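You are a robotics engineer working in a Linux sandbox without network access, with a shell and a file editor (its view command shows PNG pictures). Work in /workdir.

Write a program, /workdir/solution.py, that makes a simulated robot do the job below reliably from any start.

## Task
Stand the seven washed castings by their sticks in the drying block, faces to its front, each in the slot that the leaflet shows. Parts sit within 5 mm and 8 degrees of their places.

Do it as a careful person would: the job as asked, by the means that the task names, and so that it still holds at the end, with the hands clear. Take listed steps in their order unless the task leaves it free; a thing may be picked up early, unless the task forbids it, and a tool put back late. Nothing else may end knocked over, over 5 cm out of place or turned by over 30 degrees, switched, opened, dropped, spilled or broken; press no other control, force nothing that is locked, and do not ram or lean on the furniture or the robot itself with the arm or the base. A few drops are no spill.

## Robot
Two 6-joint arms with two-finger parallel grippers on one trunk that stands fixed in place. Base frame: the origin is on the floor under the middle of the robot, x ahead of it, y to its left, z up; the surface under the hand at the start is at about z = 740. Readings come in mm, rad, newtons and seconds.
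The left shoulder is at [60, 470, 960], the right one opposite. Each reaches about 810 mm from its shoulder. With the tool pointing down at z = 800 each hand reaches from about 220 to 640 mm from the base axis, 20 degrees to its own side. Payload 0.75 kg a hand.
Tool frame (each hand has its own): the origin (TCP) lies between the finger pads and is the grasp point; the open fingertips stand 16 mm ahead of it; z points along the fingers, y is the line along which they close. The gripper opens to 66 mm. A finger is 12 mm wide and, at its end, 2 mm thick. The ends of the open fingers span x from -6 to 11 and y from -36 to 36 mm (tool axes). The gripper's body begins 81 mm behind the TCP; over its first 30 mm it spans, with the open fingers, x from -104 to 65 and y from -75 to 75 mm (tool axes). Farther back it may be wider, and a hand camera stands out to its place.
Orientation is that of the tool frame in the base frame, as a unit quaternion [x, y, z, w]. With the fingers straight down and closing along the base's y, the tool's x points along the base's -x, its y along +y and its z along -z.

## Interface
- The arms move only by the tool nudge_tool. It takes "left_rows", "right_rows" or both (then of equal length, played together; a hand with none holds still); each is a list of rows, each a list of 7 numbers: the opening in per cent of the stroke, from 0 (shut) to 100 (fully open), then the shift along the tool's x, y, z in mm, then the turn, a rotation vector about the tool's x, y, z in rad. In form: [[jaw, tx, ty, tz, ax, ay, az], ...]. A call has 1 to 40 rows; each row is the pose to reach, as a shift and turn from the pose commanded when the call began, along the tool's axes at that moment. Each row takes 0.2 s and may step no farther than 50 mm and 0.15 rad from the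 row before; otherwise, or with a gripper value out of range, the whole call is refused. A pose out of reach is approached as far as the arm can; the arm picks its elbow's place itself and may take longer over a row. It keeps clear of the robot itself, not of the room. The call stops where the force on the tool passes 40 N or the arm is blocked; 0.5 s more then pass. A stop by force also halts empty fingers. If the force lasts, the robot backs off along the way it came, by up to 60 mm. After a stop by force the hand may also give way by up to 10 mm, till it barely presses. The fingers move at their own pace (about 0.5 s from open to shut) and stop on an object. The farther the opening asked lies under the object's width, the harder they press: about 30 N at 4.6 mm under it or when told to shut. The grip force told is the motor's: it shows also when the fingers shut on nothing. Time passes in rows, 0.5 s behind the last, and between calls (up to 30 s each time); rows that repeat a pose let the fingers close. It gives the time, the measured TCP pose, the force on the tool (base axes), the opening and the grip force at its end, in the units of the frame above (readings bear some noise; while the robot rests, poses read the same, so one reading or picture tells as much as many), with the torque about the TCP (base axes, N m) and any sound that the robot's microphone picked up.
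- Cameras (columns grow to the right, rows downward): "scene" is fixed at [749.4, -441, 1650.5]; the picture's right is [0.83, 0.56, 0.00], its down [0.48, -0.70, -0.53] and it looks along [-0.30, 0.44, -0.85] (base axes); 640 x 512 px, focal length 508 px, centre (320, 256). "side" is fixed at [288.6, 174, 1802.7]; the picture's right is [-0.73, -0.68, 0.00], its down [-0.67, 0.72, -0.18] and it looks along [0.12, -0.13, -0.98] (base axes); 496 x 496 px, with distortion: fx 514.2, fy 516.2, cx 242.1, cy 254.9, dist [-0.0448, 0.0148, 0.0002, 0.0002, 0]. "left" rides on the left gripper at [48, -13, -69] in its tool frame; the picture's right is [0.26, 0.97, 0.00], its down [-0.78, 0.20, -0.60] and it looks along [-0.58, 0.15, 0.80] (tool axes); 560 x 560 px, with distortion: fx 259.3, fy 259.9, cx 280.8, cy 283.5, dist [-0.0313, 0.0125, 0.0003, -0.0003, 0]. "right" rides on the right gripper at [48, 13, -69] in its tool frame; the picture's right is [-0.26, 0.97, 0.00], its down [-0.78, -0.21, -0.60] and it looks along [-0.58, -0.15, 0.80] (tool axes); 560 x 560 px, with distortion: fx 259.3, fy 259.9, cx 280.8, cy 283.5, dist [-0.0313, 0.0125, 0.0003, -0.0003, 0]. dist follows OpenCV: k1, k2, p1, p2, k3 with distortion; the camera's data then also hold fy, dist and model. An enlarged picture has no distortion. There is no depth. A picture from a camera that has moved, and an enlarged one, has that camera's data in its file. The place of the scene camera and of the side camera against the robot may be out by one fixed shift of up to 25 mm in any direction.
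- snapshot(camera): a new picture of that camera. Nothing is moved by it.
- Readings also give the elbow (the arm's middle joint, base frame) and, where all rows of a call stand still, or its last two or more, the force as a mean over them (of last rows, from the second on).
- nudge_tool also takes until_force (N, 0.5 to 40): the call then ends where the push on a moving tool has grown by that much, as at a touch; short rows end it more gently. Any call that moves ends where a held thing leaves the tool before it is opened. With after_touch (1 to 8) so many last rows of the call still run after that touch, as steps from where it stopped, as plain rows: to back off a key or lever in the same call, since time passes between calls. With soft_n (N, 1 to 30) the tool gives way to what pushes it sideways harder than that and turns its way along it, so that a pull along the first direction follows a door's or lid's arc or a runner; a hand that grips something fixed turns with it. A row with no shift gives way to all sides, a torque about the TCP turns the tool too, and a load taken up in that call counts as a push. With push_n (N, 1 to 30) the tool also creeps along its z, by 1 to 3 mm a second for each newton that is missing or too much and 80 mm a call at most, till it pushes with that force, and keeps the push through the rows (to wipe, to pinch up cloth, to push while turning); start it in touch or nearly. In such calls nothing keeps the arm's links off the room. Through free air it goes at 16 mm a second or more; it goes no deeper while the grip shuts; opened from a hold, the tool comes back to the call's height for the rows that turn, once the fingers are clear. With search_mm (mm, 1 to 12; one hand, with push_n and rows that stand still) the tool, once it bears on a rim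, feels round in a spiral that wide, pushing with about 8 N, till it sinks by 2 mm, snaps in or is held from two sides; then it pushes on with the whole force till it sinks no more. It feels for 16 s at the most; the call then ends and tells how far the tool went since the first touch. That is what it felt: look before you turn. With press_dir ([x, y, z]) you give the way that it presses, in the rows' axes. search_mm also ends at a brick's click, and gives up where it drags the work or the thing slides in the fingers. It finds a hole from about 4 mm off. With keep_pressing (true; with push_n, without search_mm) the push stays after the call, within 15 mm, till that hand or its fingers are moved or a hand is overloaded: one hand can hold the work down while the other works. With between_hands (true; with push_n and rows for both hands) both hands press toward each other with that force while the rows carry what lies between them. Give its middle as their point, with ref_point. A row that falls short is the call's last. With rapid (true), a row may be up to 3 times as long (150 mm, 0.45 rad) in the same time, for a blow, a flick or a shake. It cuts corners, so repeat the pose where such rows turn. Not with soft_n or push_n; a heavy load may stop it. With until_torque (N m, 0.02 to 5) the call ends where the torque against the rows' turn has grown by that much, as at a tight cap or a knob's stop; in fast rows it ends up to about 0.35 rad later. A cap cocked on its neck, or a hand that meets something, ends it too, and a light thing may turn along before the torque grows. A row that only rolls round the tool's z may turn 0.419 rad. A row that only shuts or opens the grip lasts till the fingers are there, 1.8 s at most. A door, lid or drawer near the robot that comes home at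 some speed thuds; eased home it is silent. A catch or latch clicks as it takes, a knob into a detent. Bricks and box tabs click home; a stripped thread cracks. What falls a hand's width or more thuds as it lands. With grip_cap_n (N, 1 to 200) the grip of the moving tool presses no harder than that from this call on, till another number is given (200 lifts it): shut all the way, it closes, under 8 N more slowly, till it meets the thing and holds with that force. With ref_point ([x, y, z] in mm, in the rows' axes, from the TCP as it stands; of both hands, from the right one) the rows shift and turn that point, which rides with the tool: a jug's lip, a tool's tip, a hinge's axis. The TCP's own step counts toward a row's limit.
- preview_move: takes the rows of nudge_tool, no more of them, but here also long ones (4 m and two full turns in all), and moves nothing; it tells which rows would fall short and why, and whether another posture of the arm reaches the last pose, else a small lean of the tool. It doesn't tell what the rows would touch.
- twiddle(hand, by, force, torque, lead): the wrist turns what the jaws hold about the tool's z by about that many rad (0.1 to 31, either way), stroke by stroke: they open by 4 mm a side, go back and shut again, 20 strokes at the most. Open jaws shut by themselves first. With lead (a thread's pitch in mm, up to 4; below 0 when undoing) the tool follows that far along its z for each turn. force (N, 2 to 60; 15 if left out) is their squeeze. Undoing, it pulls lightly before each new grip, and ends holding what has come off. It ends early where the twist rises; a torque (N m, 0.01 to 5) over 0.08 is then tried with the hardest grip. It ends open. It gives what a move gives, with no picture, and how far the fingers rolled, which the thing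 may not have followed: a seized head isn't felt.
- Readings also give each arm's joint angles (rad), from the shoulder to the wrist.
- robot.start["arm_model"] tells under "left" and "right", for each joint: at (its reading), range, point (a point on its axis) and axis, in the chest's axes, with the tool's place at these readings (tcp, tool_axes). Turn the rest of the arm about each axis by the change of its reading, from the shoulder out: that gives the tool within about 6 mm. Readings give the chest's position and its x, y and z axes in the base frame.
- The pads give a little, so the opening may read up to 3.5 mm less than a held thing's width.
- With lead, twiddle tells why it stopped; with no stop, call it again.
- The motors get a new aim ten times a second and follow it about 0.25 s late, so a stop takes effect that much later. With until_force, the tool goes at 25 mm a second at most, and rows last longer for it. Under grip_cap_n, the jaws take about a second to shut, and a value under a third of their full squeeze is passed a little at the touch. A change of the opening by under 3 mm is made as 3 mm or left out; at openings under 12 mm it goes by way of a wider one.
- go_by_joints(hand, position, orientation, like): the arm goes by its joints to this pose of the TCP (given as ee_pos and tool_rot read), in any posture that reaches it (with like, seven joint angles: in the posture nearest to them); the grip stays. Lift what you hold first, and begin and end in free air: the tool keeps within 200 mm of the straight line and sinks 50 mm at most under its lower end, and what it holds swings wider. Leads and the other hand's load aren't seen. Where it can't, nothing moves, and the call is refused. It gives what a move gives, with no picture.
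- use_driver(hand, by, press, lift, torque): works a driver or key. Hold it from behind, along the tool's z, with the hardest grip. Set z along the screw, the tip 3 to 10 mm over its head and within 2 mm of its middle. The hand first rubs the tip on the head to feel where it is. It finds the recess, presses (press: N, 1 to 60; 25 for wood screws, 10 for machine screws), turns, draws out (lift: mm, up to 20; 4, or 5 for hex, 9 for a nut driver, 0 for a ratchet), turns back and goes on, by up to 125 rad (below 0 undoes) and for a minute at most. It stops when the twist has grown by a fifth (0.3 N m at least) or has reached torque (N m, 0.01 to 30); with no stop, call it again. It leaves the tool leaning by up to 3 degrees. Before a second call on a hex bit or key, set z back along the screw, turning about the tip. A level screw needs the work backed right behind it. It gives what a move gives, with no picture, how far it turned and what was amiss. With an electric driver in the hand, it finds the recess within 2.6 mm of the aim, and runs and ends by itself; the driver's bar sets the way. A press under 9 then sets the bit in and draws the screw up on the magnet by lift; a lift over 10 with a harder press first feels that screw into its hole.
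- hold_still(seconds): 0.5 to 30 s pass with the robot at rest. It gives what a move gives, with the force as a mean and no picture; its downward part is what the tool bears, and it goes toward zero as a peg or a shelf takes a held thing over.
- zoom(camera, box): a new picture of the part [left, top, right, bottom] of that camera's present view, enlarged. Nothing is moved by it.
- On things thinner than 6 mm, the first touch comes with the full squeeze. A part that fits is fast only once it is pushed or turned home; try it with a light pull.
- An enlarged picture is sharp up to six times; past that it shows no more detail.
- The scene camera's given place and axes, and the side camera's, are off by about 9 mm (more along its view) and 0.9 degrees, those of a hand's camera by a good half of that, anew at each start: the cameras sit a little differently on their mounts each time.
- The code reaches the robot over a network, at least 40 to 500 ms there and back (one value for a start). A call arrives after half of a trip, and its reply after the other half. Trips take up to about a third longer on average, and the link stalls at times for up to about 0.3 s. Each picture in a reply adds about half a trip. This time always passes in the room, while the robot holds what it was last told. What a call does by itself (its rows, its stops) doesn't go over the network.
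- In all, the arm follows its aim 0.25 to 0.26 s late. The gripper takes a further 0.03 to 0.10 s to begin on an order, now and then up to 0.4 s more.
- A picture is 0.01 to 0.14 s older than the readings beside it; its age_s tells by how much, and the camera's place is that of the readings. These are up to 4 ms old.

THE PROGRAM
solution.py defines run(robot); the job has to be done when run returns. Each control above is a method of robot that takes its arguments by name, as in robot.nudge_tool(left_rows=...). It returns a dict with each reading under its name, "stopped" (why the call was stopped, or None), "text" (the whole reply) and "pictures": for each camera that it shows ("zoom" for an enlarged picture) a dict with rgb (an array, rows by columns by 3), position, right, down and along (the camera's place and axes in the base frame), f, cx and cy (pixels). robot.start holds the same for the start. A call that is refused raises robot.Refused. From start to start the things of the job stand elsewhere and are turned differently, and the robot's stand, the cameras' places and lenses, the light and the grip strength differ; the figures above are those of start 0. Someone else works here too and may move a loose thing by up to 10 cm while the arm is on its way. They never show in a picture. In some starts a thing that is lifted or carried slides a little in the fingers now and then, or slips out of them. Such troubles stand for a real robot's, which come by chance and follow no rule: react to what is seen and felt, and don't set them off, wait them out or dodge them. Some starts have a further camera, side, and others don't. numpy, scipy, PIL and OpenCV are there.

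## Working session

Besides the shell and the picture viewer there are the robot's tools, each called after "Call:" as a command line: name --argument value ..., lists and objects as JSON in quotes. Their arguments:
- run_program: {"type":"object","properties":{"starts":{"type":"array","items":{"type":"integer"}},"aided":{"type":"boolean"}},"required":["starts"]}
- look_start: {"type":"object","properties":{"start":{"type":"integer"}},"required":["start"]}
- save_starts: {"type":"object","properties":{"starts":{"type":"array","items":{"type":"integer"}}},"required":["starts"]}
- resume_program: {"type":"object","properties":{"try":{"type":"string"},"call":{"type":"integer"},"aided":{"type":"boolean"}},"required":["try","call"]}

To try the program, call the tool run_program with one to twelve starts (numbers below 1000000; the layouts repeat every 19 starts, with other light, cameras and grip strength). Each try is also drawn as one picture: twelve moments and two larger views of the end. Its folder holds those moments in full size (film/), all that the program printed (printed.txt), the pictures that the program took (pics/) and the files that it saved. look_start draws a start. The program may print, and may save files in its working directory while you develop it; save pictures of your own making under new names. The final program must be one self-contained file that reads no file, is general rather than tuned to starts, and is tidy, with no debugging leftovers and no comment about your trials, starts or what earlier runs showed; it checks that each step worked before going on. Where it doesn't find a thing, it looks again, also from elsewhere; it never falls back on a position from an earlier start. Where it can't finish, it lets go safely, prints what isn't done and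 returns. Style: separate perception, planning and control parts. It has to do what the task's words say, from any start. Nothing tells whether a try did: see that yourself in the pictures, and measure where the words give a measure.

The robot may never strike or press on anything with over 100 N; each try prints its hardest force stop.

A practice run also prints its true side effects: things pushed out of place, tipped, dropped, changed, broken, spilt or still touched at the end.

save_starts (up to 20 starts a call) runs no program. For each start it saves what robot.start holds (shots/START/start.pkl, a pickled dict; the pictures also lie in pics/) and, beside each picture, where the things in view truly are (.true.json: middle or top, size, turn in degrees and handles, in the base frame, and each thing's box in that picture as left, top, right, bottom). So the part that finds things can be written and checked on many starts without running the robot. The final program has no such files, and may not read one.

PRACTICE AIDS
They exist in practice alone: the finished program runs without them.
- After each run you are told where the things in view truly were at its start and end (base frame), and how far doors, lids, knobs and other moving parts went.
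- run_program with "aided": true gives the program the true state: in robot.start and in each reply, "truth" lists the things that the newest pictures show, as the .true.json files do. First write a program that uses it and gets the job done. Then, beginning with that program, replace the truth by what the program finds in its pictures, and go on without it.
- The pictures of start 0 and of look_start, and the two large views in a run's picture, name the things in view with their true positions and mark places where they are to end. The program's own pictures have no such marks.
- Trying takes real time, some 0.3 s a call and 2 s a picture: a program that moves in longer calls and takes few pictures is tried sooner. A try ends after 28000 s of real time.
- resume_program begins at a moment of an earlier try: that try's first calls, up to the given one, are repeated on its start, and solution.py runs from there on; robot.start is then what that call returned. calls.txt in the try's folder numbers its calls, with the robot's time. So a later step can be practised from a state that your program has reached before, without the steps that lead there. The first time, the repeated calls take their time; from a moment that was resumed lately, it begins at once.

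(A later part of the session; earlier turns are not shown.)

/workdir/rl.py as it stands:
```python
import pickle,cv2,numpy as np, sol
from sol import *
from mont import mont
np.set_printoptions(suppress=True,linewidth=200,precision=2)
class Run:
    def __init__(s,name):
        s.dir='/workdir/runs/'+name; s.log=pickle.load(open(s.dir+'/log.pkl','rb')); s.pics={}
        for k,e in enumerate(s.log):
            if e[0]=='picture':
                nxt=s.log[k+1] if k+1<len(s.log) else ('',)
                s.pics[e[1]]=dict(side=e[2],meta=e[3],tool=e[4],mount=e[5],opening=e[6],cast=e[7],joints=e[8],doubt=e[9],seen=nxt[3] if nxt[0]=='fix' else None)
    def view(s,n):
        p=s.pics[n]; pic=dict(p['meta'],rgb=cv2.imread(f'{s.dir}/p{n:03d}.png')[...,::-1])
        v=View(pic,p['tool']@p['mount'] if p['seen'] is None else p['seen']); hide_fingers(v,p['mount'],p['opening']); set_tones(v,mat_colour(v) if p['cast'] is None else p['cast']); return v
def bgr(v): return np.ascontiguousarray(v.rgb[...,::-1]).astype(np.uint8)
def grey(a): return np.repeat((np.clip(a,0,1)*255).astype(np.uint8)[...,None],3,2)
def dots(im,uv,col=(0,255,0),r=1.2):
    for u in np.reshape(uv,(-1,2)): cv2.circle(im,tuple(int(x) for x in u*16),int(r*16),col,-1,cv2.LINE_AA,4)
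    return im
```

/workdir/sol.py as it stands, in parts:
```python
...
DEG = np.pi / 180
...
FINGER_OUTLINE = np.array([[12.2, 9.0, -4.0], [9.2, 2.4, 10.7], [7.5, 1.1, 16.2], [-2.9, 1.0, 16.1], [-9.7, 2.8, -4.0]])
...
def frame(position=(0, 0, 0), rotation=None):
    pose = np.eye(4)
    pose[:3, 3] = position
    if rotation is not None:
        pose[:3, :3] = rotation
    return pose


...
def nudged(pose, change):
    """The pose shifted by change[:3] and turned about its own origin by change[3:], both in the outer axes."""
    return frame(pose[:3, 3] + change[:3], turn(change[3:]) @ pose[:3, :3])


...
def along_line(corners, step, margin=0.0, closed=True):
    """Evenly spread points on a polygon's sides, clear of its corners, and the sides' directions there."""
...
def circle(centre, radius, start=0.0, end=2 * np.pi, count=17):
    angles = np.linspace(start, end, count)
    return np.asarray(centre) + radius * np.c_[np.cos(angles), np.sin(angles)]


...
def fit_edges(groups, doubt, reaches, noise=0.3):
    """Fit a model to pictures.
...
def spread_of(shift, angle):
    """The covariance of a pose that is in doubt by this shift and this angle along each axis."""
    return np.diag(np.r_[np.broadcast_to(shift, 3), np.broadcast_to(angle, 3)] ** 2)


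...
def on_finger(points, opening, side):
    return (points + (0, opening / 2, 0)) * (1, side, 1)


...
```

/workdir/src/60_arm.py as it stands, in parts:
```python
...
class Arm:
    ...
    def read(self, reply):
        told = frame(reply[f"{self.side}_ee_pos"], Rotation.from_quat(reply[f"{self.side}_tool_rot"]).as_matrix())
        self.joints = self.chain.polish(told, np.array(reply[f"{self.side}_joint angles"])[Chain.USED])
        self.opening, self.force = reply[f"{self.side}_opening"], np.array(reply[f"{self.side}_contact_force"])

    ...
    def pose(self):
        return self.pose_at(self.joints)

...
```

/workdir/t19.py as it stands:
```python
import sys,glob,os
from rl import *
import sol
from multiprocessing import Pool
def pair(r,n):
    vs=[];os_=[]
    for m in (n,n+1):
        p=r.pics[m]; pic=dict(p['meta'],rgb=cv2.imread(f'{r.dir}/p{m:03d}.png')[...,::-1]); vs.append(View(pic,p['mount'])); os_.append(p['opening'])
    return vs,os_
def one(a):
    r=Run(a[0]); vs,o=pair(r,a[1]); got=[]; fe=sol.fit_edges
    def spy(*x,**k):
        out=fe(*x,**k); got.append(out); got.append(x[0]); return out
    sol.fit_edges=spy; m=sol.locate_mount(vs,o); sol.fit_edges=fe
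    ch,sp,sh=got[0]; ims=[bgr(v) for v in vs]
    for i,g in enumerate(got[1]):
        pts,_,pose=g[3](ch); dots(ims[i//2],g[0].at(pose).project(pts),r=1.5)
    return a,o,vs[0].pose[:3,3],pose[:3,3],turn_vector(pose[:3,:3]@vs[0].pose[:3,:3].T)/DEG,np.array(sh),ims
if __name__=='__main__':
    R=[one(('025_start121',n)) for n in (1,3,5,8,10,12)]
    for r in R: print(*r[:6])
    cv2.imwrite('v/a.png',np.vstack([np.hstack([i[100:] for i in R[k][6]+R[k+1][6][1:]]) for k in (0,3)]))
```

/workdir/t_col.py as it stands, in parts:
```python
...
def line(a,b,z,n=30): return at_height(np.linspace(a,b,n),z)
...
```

View /workdir/v/a.png

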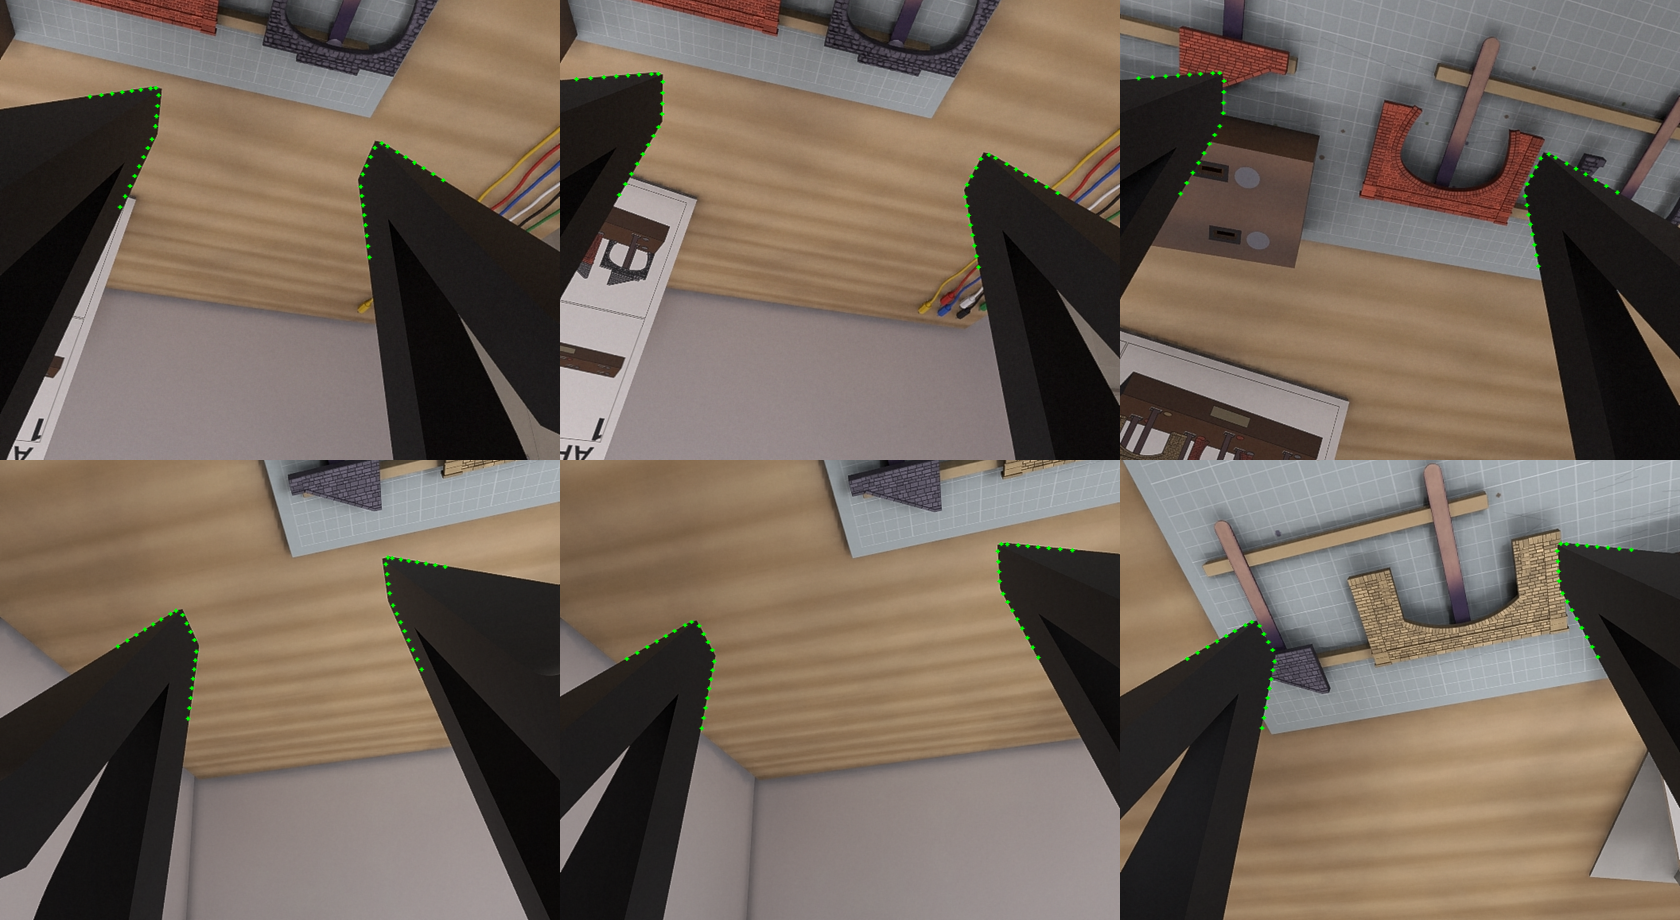

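```bash
cd /workdir; cat > t20.py <<'E'
from t19 import *
import re
def fit(vs,o,m0,sd):
    points, ways = along_line(FINGER_OUTLINE, 1.5, 0.5, closed=False)
    greys = [cv2.GaussianBlur(view.rgb.mean(axis=2), (0, 0), 1.0) for view in vs]
    greys = [np.minimum(grey / np.percentile(grey, 70), 0.7) for grey in greys]
    groups=[(v,-s*g,0.1,lambda c,k=k,s=s:(on_finger(points,o[k]+c[6+k]+s*c[8]*(k==0),s),ways*(1,s,1),nudged(m0,c[:6]))) for k,(v,g) in enumerate(zip(vs,greys)) for s in (1,-1)]
    ch,sp,sh=fit_edges(groups,block_diag(spread_of(6.0,0.5*DEG),np.diag(np.array(sd)**2)),(1.5,0.7,0.4),noise=0.08)
    return ch,sp,sh
def run1(name):
    r=Run(name); out=[]; txt=open(r.dir+'/log.txt').read()
    st={'left':[0,0],'right':[0,0]}; side=None
    for l in txt.split('\n'):
        if l.startswith('MOVE'): side=l.split()[2]
        if l.startswith('bow ') and not l.startswith('bow to'): st[side][0]+=1
        if l.startswith('EVENT stall'): st[side][1]+=1
    for side in ('left','right'):
        ns=[n for n,p in r.pics.items() if p['side']==side]; n=ns[0]; vs,o=pair(r,n)
        m0=r.pics[ns[-1]]['mount'] if name!='025_start121' else frame([49.4,11.8,-72.5] if side=='right' else [46.9,-8.8,-68.3],vs[0].pose[:3,:3])
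        a=fit(vs,o,m0,(2,2,0.001)); b=fit(vs,[o[0],66],m0,(2,0.001,0.001))
        out.append(f"{name[4:]} {side[0]} o {o} free d_o {a[0][6:8]} dep {a[0][:3]@m0[:3,2]:5.2f} | full=66 d_o {b[0][6]:5.2f} dep {b[0][:3]@m0[:3,2]:5.2f} min {min(b[2]):.2f} stalls {st[side]}")
    return out
if __name__=='__main__':
    names=[os.path.basename(d) for p in sys.argv[1:] for d in sorted(glob.glob(f'runs/{p}*'))]
    with Pool() as p: print('\n'.join(sum(p.map(run1,names),[])))
E
python t20.py 025 023_start11
```

```text
start103 l o [44.0, 65.9] free d_o [-0.1   0.87] dep -1.09 | full=66 d_o -0.60 dep  0.20 min 0.67 stalls [4, 0]
start103 r o [44.0, 65.9] free d_o [-0.03  1.05] dep -1.27 | full=66 d_o -0.65 dep  0.34 min 0.70 stalls [3, 0]
start120 l o [44.1, 66.1] free d_o [-0.25  0.55] dep -0.51 | full=66 d_o -0.66 dep  0.51 min 0.67 stalls [5, 0]
start120 r o [44.1, 66.1] free d_o [0.34 1.4 ] dep -1.61 | full=66 d_o -0.63 dep  0.42 min 0.97 stalls [5, 3]
start121 l o [44.2, 65.9] free d_o [-0.39  0.69] dep -0.76 | full=66 d_o -0.78 dep  0.12 min 0.67 stalls [0, 0]
start121 r o [44.2, 65.9] free d_o [-0.46  0.58] dep -0.57 | full=66 d_o -0.77 dep  0.18 min 0.67 stalls [0, 0]
start122 l o [44.0, 66.0] free d_o [0.49 1.65] dep -2.39 | full=66 d_o -0.56 dep  0.11 min 0.67 stalls [4, 0]
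start122 r o [44.0, 66.0] free d_o [0.04 1.  ] dep -1.02 | full=66 d_o -0.62 dep  0.75 min 0.67 stalls [3, 0]
start123 l o [43.9, 66.0] free d_o [-0.11  0.56] dep -0.59 | full=66 d_o -0.47 dep  0.30 min 0.67 stalls [4, 0]
start123 r o [43.9, 66.0] free d_o [0.7  1.68] dep -2.06 | full=66 d_o -0.38 dep  0.29 min 0.91 stalls [5, 2]
start124 l o [44.0, 66.1] free d_o [0.96 2.25] dep -2.81 | full=66 d_o -0.54 dep  0.46 min 0.85 stalls [5, 0]
start124 r o [44.0, 66.1] free d_o [0.03 0.8 ] dep -1.01 | full=66 d_o -0.55 dep  0.36 min 1.00 stalls [2, 0]
start125 l o [43.9, 66.0] free d_o [0.72 1.79] dep -2.25 | full=66 d_o -0.42 dep  0.28 min 0.91 stalls [4, 0]
start125 r o [43.9, 66.0] free d_o [1.06 2.24] dep -3.22 | full=66 d_o -0.37 dep  0.17 min 0.85 stalls [3, 0]
start126 l o [44.1, 65.9] free d_o [0.53 1.84] dep -2.59 | full=66 d_o -0.59 dep  0.16 min 0.94 stalls [5, 2]
start126 r o [44.1, 65.9] free d_o [-0.55  0.33] dep -0.22 | full=66 d_o -0.69 dep  0.13 min 0.88 stalls [4, 0]
start127 l o [44.1, 66.0] free d_o [-0.07  0.93] dep -1.15 | full=66 d_o -0.67 dep  0.23 min 1.00 stalls [3, 0]
start127 r o [44.1, 66.0] free d_o [0.55 1.63] dep -2.54 | full=66 d_o -0.51 dep  0.32 min 0.70 stalls [4, 0]
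start128 l o [43.9, 66.0] free d_o [0.41 1.46] dep -1.83 | full=66 d_o -0.52 dep  0.32 min 0.70 stalls [10, 5]
start128 r o [43.9, 66.0] free d_o [-0.09  0.57] dep -0.72 | full=66 d_o -0.46 dep  0.19 min 0.67 stalls [2, 0]
start129 l o [44.0, 66.0] free d_o [-0.86 -0.41] dep  0.85 | full=66 d_o -0.59 dep  0.23 min 0.67 stalls [4, 0]
start129 r o [44.0, 66.0] free d_o [0.15 1.04] dep -1.37 | full=66 d_o -0.51 dep  0.42 min 0.67 stalls [5, 2]
start130 l o [44.2, 65.9] free d_o [-0.66  0.28] dep -0.15 | full=66 d_o -0.78 dep  0.16 min 0.67 stalls [4, 0]
start130 r o [44.2, 65.9] free d_o [-0.17  0.97] dep -1.26 | full=66 d_o -0.74 dep  0.14 min 0.76 stalls [3, 0]
start110 l o [44.0, 66.0] free d_o [0.18 1.  ] dep -1.49 | full=66 d_o -0.47 dep  0.27 min 0.73 stalls [4, 0]
start110 r o [44.0, 66.0] free d_o [0.44 1.49] dep -2.12 | full=66 d_o -0.52 dep  0.26 min 0.85 stalls [4, 1]
start111 l o [44.0, 65.9] free d_o [0.58 1.82] dep -2.80 | full=66 d_o -0.52 dep  0.14 min 0.67 stalls [4, 0]
start111 r o [44.0, 65.9] free d_o [-0.29  0.56] dep -0.64 | full=66 d_o -0.58 dep  0.05 min 1.00 stalls [3, 0]
start112 l o [44.0, 65.9] free d_o [-0.06  0.94] dep -1.09 | full=66 d_o -0.61 dep  0.12 min 0.67 stalls [4, 0]
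start112 r o [44.0, 65.9] free d_o [0.15 1.15] dep -1.53 | full=66 d_o -0.53 dep  0.16 min 0.82 stalls [3, 0]
start113 l o [44.0, 66.0] free d_o [0.67 1.88] dep -2.56 | full=66 d_o -0.55 dep  0.39 min 0.91 stalls [1, 0]
start113 r o [44.0, 66.0] free d_o [-0.51  0.13] dep  0.13 | full=66 d_o -0.59 dep  0.33 min 0.58 stalls [8, 1]
start114 l o [43.9, 66.1] free d_o [-0.1   0.46] dep -0.52 | full=66 d_o -0.47 dep  0.43 min 0.67 stalls [4, 0]
start114 r o [43.9, 66.1] free d_o [0.02 0.54] dep -0.59 | full=66 d_o -0.39 dep  0.40 min 0.73 stalls [3, 0]
start115 l o [43.9, 66.0] free d_o [-0.33  0.24] dep -0.11 | full=66 d_o -0.49 dep  0.25 min 0.67 stalls [3, 0]
start115 r o [43.9, 66.0] free d_o [0.17 0.83] dep -1.21 | full=66 d_o -0.39 dep  0.24 min 1.00 stalls [4, 0]
start116 l o [44.1, 65.9] free d_o [-0.78 -0.11] dep  0.40 | full=66 d_o -0.64 dep  0.07 min 0.88 stalls [3, 0]
start116 r o [44.1, 65.9] free d_o [-0.04  1.06] dep -1.21 | full=66 d_o -0.66 dep  0.37 min 0.70 stalls [4, 0]
start117 l o [43.9, 66.0] free d_o [-0.81 -0.51] dep  1.14 | full=66 d_o -0.48 dep  0.34 min 0.67 stalls [2, 0]
start117 r o [43.9, 66.0] free d_o [0.3  1.08] dep -1.37 | full=66 d_o -0.39 dep  0.32 min 0.70 stalls [1, 0]
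start118 l o [43.9, 65.9] free d_o [0.14 1.04] dep -1.14 | full=66 d_o -0.46 dep  0.25 min 0.67 stalls [1, 1]
start118 r o [43.9, 65.9] free d_o [-0.42  0.2 ] dep -0.05 | full=66 d_o -0.48 dep  0.11 min 1.00 stalls [0, 0]
start119 l o [43.9, 66.0] free d_o [-0.3   0.25] dep -0.11 | full=66 d_o -0.47 dep  0.27 min 0.70 stalls [3, 0]
start119 r o [43.9, 66.0] free d_o [0.44 1.34] dep -1.88 | full=66 d_o -0.42 dep  0.26 min 0.91 stalls [4, 0]
```

```bash
cd /workdir; cat > t21.py <<'E'
import sys,glob,re,numpy as np
num=lambda s:[float(x) for x in re.findall(r'-?\d+\.?\d*(?:e-?\d+)?',s)]
def rows(d):
    out=[];cur=None
    for l in open(d+'/log.txt'):
        if l.startswith('MOVE'): w=l.split(); k,side,along,lean=w[1:5]; first=None
        elif l.startswith('  [p'): pic=int(l[4:7])
        elif l.startswith('held'):
            h=num(l)
            if first is None: first=h
        elif l.startswith('bow ') and not l.startswith('bow to'):
            b=num(l); cur=dict(run=d[5:],pic=pic,k=int(k),side=side[0],along=along,lean=lean,swing=h[4],w=h[6],w0=first[6],dx0=first[0],aim=b[0],bow=b[1:],sinks=[],stall=False); out.append(cur)
        elif l.startswith('sink'): cur['sinks'].append(num(l)[3:6])
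        elif l.startswith('EVENT stall'): cur['stall']=True
    return out
if __name__=='__main__':
  for p in sys.argv[1:]:
    for d in sorted(glob.glob(f'runs/{p}*')):
      for c in sorted(rows(d),key=lambda c:c['side']):
        deep=[s for s in c['sinks'] if -21<s[2]<-6]
        print(c['run'][-3:],c['pic'],c['side'],c['k'],c['along'],c['lean'],f"sw {c['swing']:5.1f} w {c['w0']:5.2f} {c['w']:5.2f} dx0 {c['dx0']:4.1f} aim {c['aim']:4.1f} bow x {c['aim']+c['bow'][0]:4.1f} z {c['bow'][2]:4.1f}",'STALL' if c['stall'] else f"slot x {c['aim']+np.mean([s[0] for s in deep]):4.1f} n {len(c['sinks'])}" if deep else '')
E
python t21.py 025_start12{0,3,6,8,9,4}
```

```text
120 25 l 2 50 25 sw  -0.3 w -0.17  0.04 dx0 -0.4 aim  1.2 bow x  0.7 z -4.0 slot x  0.8 n 3
120 40 l 0 50 25 sw   0.0 w -0.12  0.03 dx0 -0.5 aim  1.2 bow x  0.9 z -4.6 slot x  0.7 n 3
120 195 l 1 50 25 sw  -0.5 w -0.13  0.02 dx0 -0.7 aim  1.2 bow x  1.5 z -1.7 slot x  1.5 n 4
120 225 l 5 50 25 sw  -0.5 w -0.12  0.03 dx0 -0.0 aim  1.2 bow x  0.6 z -5.6 slot x  1.3 n 3
120 243 l 4 50 25 sw  -0.4 w -0.11  0.03 dx0 -0.1 aim  1.2 bow x  0.5 z -2.2 slot x  0.3 n 4
120 55 r 3 50 25 sw   0.3 w -0.05 -0.04 dx0  0.5 aim  1.2 bow x  2.6 z  1.4 STALL
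120 78 r 3 50 25 sw   0.3 w -0.04 -0.01 dx0 -0.5 aim  3.2 bow x  4.7 z  1.1 STALL
120 137 r 3 50 25 sw   0.2 w -0.15 -0.14 dx0  0.5 aim  1.2 bow x  3.1 z  2.3 STALL
120 180 r 3 50 25 sw   0.3 w -0.07 -0.03 dx0  0.2 aim -0.8 bow x -0.7 z -2.5 slot x -0.5 n 6
120 234 r 6 50 25 sw  -0.1 w -0.03  0.04 dx0 -0.1 aim  1.2 bow x  1.3 z -0.1 slot x  1.1 n 5
123 25 l 2 50 25 sw   0.1 w -0.15  0.02 dx0 -1.0 aim  1.2 bow x  1.4 z -1.5 slot x  0.5 n 3
123 79 l 0 50 25 sw  -0.2 w -0.11  0.05 dx0 -1.2 aim  1.2 bow x  1.3 z -3.4 slot x  0.9 n 4
123 169 l 5 50 25 sw  -0.6 w -0.16  0.07 dx0 -0.1 aim  1.2 bow x  1.1 z -3.5 slot x  1.1 n 4
123 178 l 4 50 25 sw  -0.5 w -0.12  0.05 dx0 -0.9 aim  1.2 bow x  0.5 z -6.3 slot x  0.9 n 3
123 34 r 3 50 25 sw   0.3 w  0.03 -0.07 dx0  0.1 aim  1.2 bow x  2.9 z  0.1 STALL
123 35 r 3 50 25 sw  -0.8 w  0.03 -0.20 dx0  0.1 aim  3.2 bow x  3.9 z -0.3 STALL
123 58 r 3 50 25 sw   0.5 w  0.21  0.09 dx0 -1.7 aim  1.2 bow x  1.1 z -1.9 slot x  2.4 n 5
123 131 r 1 50 25 sw  -0.1 w -0.01 -0.00 dx0 -0.6 aim  1.2 bow x  1.5 z -3.7 slot x  0.5 n 3
123 160 r 6 50 25 sw  -0.0 w -0.02  0.02 dx0 -0.7 aim  1.2 bow x  0.6 z -4.3 slot x  0.9 n 4
126 70 l 0 50 25 sw  -0.6 w -0.07  0.06 dx0 -0.9 aim  1.2 bow x  2.1 z -2.3 slot x  1.9 n 4
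126 79 l 5 50 25 sw  -0.3 w -0.08  0.04 dx0 -0.3 aim  1.2 bow x  1.6 z -1.9 slot x  0.7 n 3
126 97 l 4 50 25 sw   0.1 w  0.07  0.03 dx0  0.0 aim  1.2 bow x  2.7 z -0.1 STALL
126 120 l 4 50 25 sw  -0.3 w -0.06  0.06 dx0 -0.1 aim  3.2 bow x  4.1 z -0.6 STALL
126 143 l 4 50 25 sw  -0.3 w -0.07  0.05 dx0  0.3 aim  1.2 bow x  2.1 z -1.4 slot x  1.4 n 4
126 25 r 1 50 25 sw  -0.2 w -0.01  0.06 dx0 -0.2 aim  1.2 bow x  1.4 z -1.0 slot x  1.2 n 3
126 40 r 3 50 25 sw  -0.3 w -0.00  0.11 dx0 -0.3 aim  1.2 bow x  1.8 z -4.5 slot x  2.2 n 4
126 55 r 2 50 21 sw  -0.1 w -0.05  0.07 dx0 -0.1 aim  1.2 bow x  1.3 z -3.6 slot x  1.6 n 4
126 88 r 6 50 25 sw  -0.2 w -0.02  0.08 dx0 -0.3 aim  1.2 bow x  1.1 z -4.0 slot x  1.4 n 4
128 25 l 2 50 25 sw  -0.1 w -0.17  0.05 dx0 -0.7 aim  1.2 bow x  0.4 z -4.5 slot x  1.1 n 5
128 40 l 0 50 25 sw  -0.2 w -0.25 -0.01 dx0 -0.1 aim  1.2 bow x  2.8 z  0.6 STALL
128 63 l 0 50 25 sw  -0.4 w -0.29 -0.00 dx0 -0.3 aim  3.2 bow x  4.1 z  0.2 STALL
128 86 l 0 50 25 sw  -0.2 w -0.23  0.00 dx0 -0.1 aim  1.2 bow x  2.9 z  0.2 STALL
128 109 l 0 50 25 sw  -0.3 w -0.21  0.06 dx0 -0.9 aim -0.8 bow x  0.6 z -3.7 slot x -1.3 n 3
128 139 l 1 50 25 sw   0.8 w -0.18  0.02 dx0 -0.4 aim  1.2 bow x  1.8 z -0.7 slot x  0.3 n 4
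128 168 l 5 50 25 sw  -0.5 w -0.20  0.05 dx0 -0.7 aim  1.2 bow x  1.1 z -4.5 slot x  1.0 n 3
128 216 l 4 50 25 sw  -0.3 w -0.14  0.01 dx0 -0.0 aim  1.2 bow x  3.8 z  0.4 STALL
128 262 l 4 50 25 sw  -0.4 w -0.18  0.00 dx0 -0.2 aim  3.2 bow x  4.8 z  0.2 STALL
128 305 l 4 50 25 sw  -0.6 w -0.22  0.04 dx0 -0.3 aim  1.2 bow x  1.6 z -1.2 slot x  1.2 n 4
128 124 r 3 50 25 sw   0.2 w -0.08 -0.02 dx0  0.0 aim  1.2 bow x  2.0 z  0.9 slot x  0.1 n 5
128 177 r 6 50 25 sw  -0.2 w -0.08  0.01 dx0 -0.1 aim  1.2 bow x  0.3 z -3.5 slot x  1.0 n 4
129 76 l 1 50 21 sw  -0.1 w -0.20 -0.01 dx0  0.1 aim  1.2 bow x  2.0 z -0.5 slot x  0.4 n 4
129 126 l 0 45 17 sw  -1.4 w -0.21  0.01 dx0 -0.7 aim  1.2 bow x  0.0 z -3.1 slot x  0.8 n 4
129 135 l 5 50 25 sw  -0.4 w -0.17  0.03 dx0  0.2 aim  1.2 bow x  1.2 z -1.0 slot x  0.6 n 4
129 153 l 4 50 25 sw  -1.1 w -0.19  0.23 dx0  0.1 aim  1.2 bow x  2.2 z  0.1 slot x  1.2 n 3
129 37 r 3 50 25 sw   0.6 w -0.08 -0.06 dx0  0.5 aim  1.2 bow x  2.3 z  0.9 STALL
129 60 r 3 50 25 sw   0.4 w -0.09 -0.04 dx0 -0.3 aim  3.2 bow x  4.1 z  0.8 STALL
129 61 r 3 50 25 sw  -1.7 w -0.09 -0.03 dx0 -0.3 aim  1.2 bow x  1.8 z -0.5 slot x  2.1 n 4
129 117 r 2 50 25 sw  -0.4 w -0.14  0.01 dx0 -1.0 aim  1.2 bow x  0.6 z -5.5 slot x  1.2 n 3
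129 144 r 6 50 25 sw  -0.2 w -0.06  0.02 dx0 -0.1 aim  1.2 bow x  1.7 z  0.2 slot x  1.2 n 5
124 25 l 2 50 25 sw  -0.2 w -0.19  0.05 dx0 -0.7 aim  1.2 bow x  1.7 z -4.0 slot x  1.5 n 3
124 41 l 0 50 25 sw  -0.1 w -0.13  0.03 dx0 -0.9 aim  1.2 bow x  2.3 z -1.1 slot x  0.3 n 4
124 116 l 1 50 25 sw  -0.4 w -0.13 -0.01 dx0 -0.1 aim  1.2 bow x  1.5 z -0.9 slot x -0.0 n 3
124 139 l 5 50 25 sw  -0.2 w -0.08  0.04 dx0 -0.6 aim  1.2 bow x  1.6 z -1.2 slot x  1.3 n 6
124 157 l 4 50 25 sw   0.0 w  0.06  0.03 dx0  0.1 aim  1.2 bow x  2.0 z -0.7 slot x  1.3 n 4
124 71 r 3 50 25 sw   0.3 w  0.01  0.09 dx0  0.2 aim  1.2 bow x  1.3 z -2.0 slot x  1.5 n 4
124 148 r 6 50 25 sw  -0.2 w -0.06  0.06 dx0  0.2 aim  1.2 bow x  1.4 z -3.8 slot x  1.6 n 4
```

```bash
cd /workdir; cat > t22.py <<'E'
from t21 import *
import cv2
np.set_printoptions(suppress=True,precision=2,linewidth=200)
C=[c for p in sys.argv[1:] for d in sorted(glob.glob(f'runs/{p}*')) for c in rows(d)]
for c in C:
    deep=[s for s in c['sinks'] if -21<s[2]<-6]; c['x']=c['aim']+np.mean([s[0] for s in deep]) if deep and not c['stall'] else None
ok=[c for c in C if c['x'] is not None]; st=[c for c in C if c['stall']]; print(len(ok),len(st))
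y=np.array([c['x'] for c in ok])
for keys in ((),('w',),('dx0',),('swing',),('w','dx0'),('w','dx0','swing')):
    X=lambda cs:np.array([[1]+[c[k] for k in keys] for c in cs]); A=X(ok); wt=np.ones(len(y))
    for _ in range(10): b=np.linalg.lstsq(A*wt[:,None],y*wt,rcond=None)[0]; r=y-A@b; wt=1/np.sqrt(1+(r/0.8)**2)
    print(keys,b,'sd',r.std().round(2),'mad',(1.48*np.median(abs(r))).round(2),'stall aim-pred',np.array([c['aim'] for c in st])-X(st)@b if keys==('w',) else '')
im=np.full((500,900,3),255,np.uint8); P=lambda w,x:(int(450+w*1800),int(350-x*70))
for x in range(-2,5): cv2.line(im,P(-1,x),P(1,x),(220,220,220)); cv2.putText(im,str(x),P(-.24,x),0,.5,0)
for w in np.arange(-.2,.21,.05): cv2.line(im,P(w,-9),P(w,9),(220,220,220)); cv2.putText(im,f'{w:.2f}',P(w,-1.9),0,.4,0)
for c in ok: cv2.circle(im,P(c['w']+np.random.uniform(-.004,.004),c['x']),3,(0,150,0) if c['side']=='l' else (200,0,0),-1)
for c in st: cv2.drawMarker(im,P(c['w'],c['aim']+np.random.uniform(-.1,.1)),(0,0,255),cv2.MARKER_TILTED_CROSS,10,2)
cv2.imwrite('v/a.png',im)
E
python t22.py 018 023 025
```

```text
220 18
() [0.99] sd 0.74 mad 0.57 stall aim-pred 
('w',) [0.84 4.89] sd 0.72 mad 0.64 stall aim-pred [2.21 0.7  2.11 2.26 0.55 2.4  1.04 0.7  3.33 0.21 2.06 0.4  2.36 0.36 0.31 2.36 0.65 2.55]
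('dx0',) [ 0.91 -0.24] sd 0.72 mad 0.63 stall aim-pred 
('swing',) [ 0.95 -0.15] sd 0.74 mad 0.57 stall aim-pred 
('w', 'dx0') [ 0.79  4.44 -0.2 ] sd 0.71 mad 0.61 stall aim-pred 
('w', 'dx0', 'swing') [ 0.8   4.78 -0.2   0.11] sd 0.71 mad 0.6 stall aim-pred 
```

View /workdir/v/a.png

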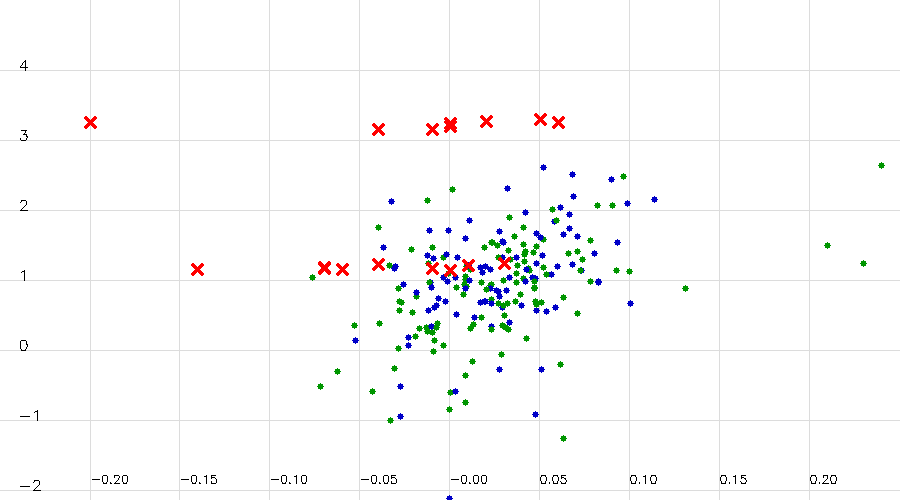

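```bash
cd /workdir && ls && wc -l src/*
```

```text
build.py
dev.py
ed.py
exp1.py
exp2.py
exp3.py
exp4.py
exp5.py
exp6.py
explib.py
geo.py
grid.py
kin.py
layouts.json
lg.sh
lint.py
mont.py
ov.py
pics
poses11.py
rl.py
runs
shots
sol.py
solution.py
spy.py
src
src_v1
src_v2
src_v3
src_v4
src_v5
start0
t1.py
t10.py
t11.py
t12.py
t13.py
t14.py
t15.py
t16.py
t17.py
t18.py
t19.py
t2.py
t20.py
t21.py
t22.py
t3.py
t4.py
t5.py
t6.py
t7.py
t8.py
t9.py
t_avg.py
t_avg2.py
t_blk.py
t_board.py
t_col.py
t_dbg.py
t_find.py
t_fing.py
t_mount.py
t_plan.py
v
    26 src/00_head.py
    95 src/10_things.py
    98 src/20_geometry.py
    99 src/30_view.py
   130 src/32_edges.py
   125 src/34_board.py
   250 src/36_find.py
   177 src/38_held.py
   103 src/40_chain.py
   144 src/45_room.py
   177 src/50_plan.py
   264 src/60_arm.py
   397 src/70_job.py
  2085 total
```

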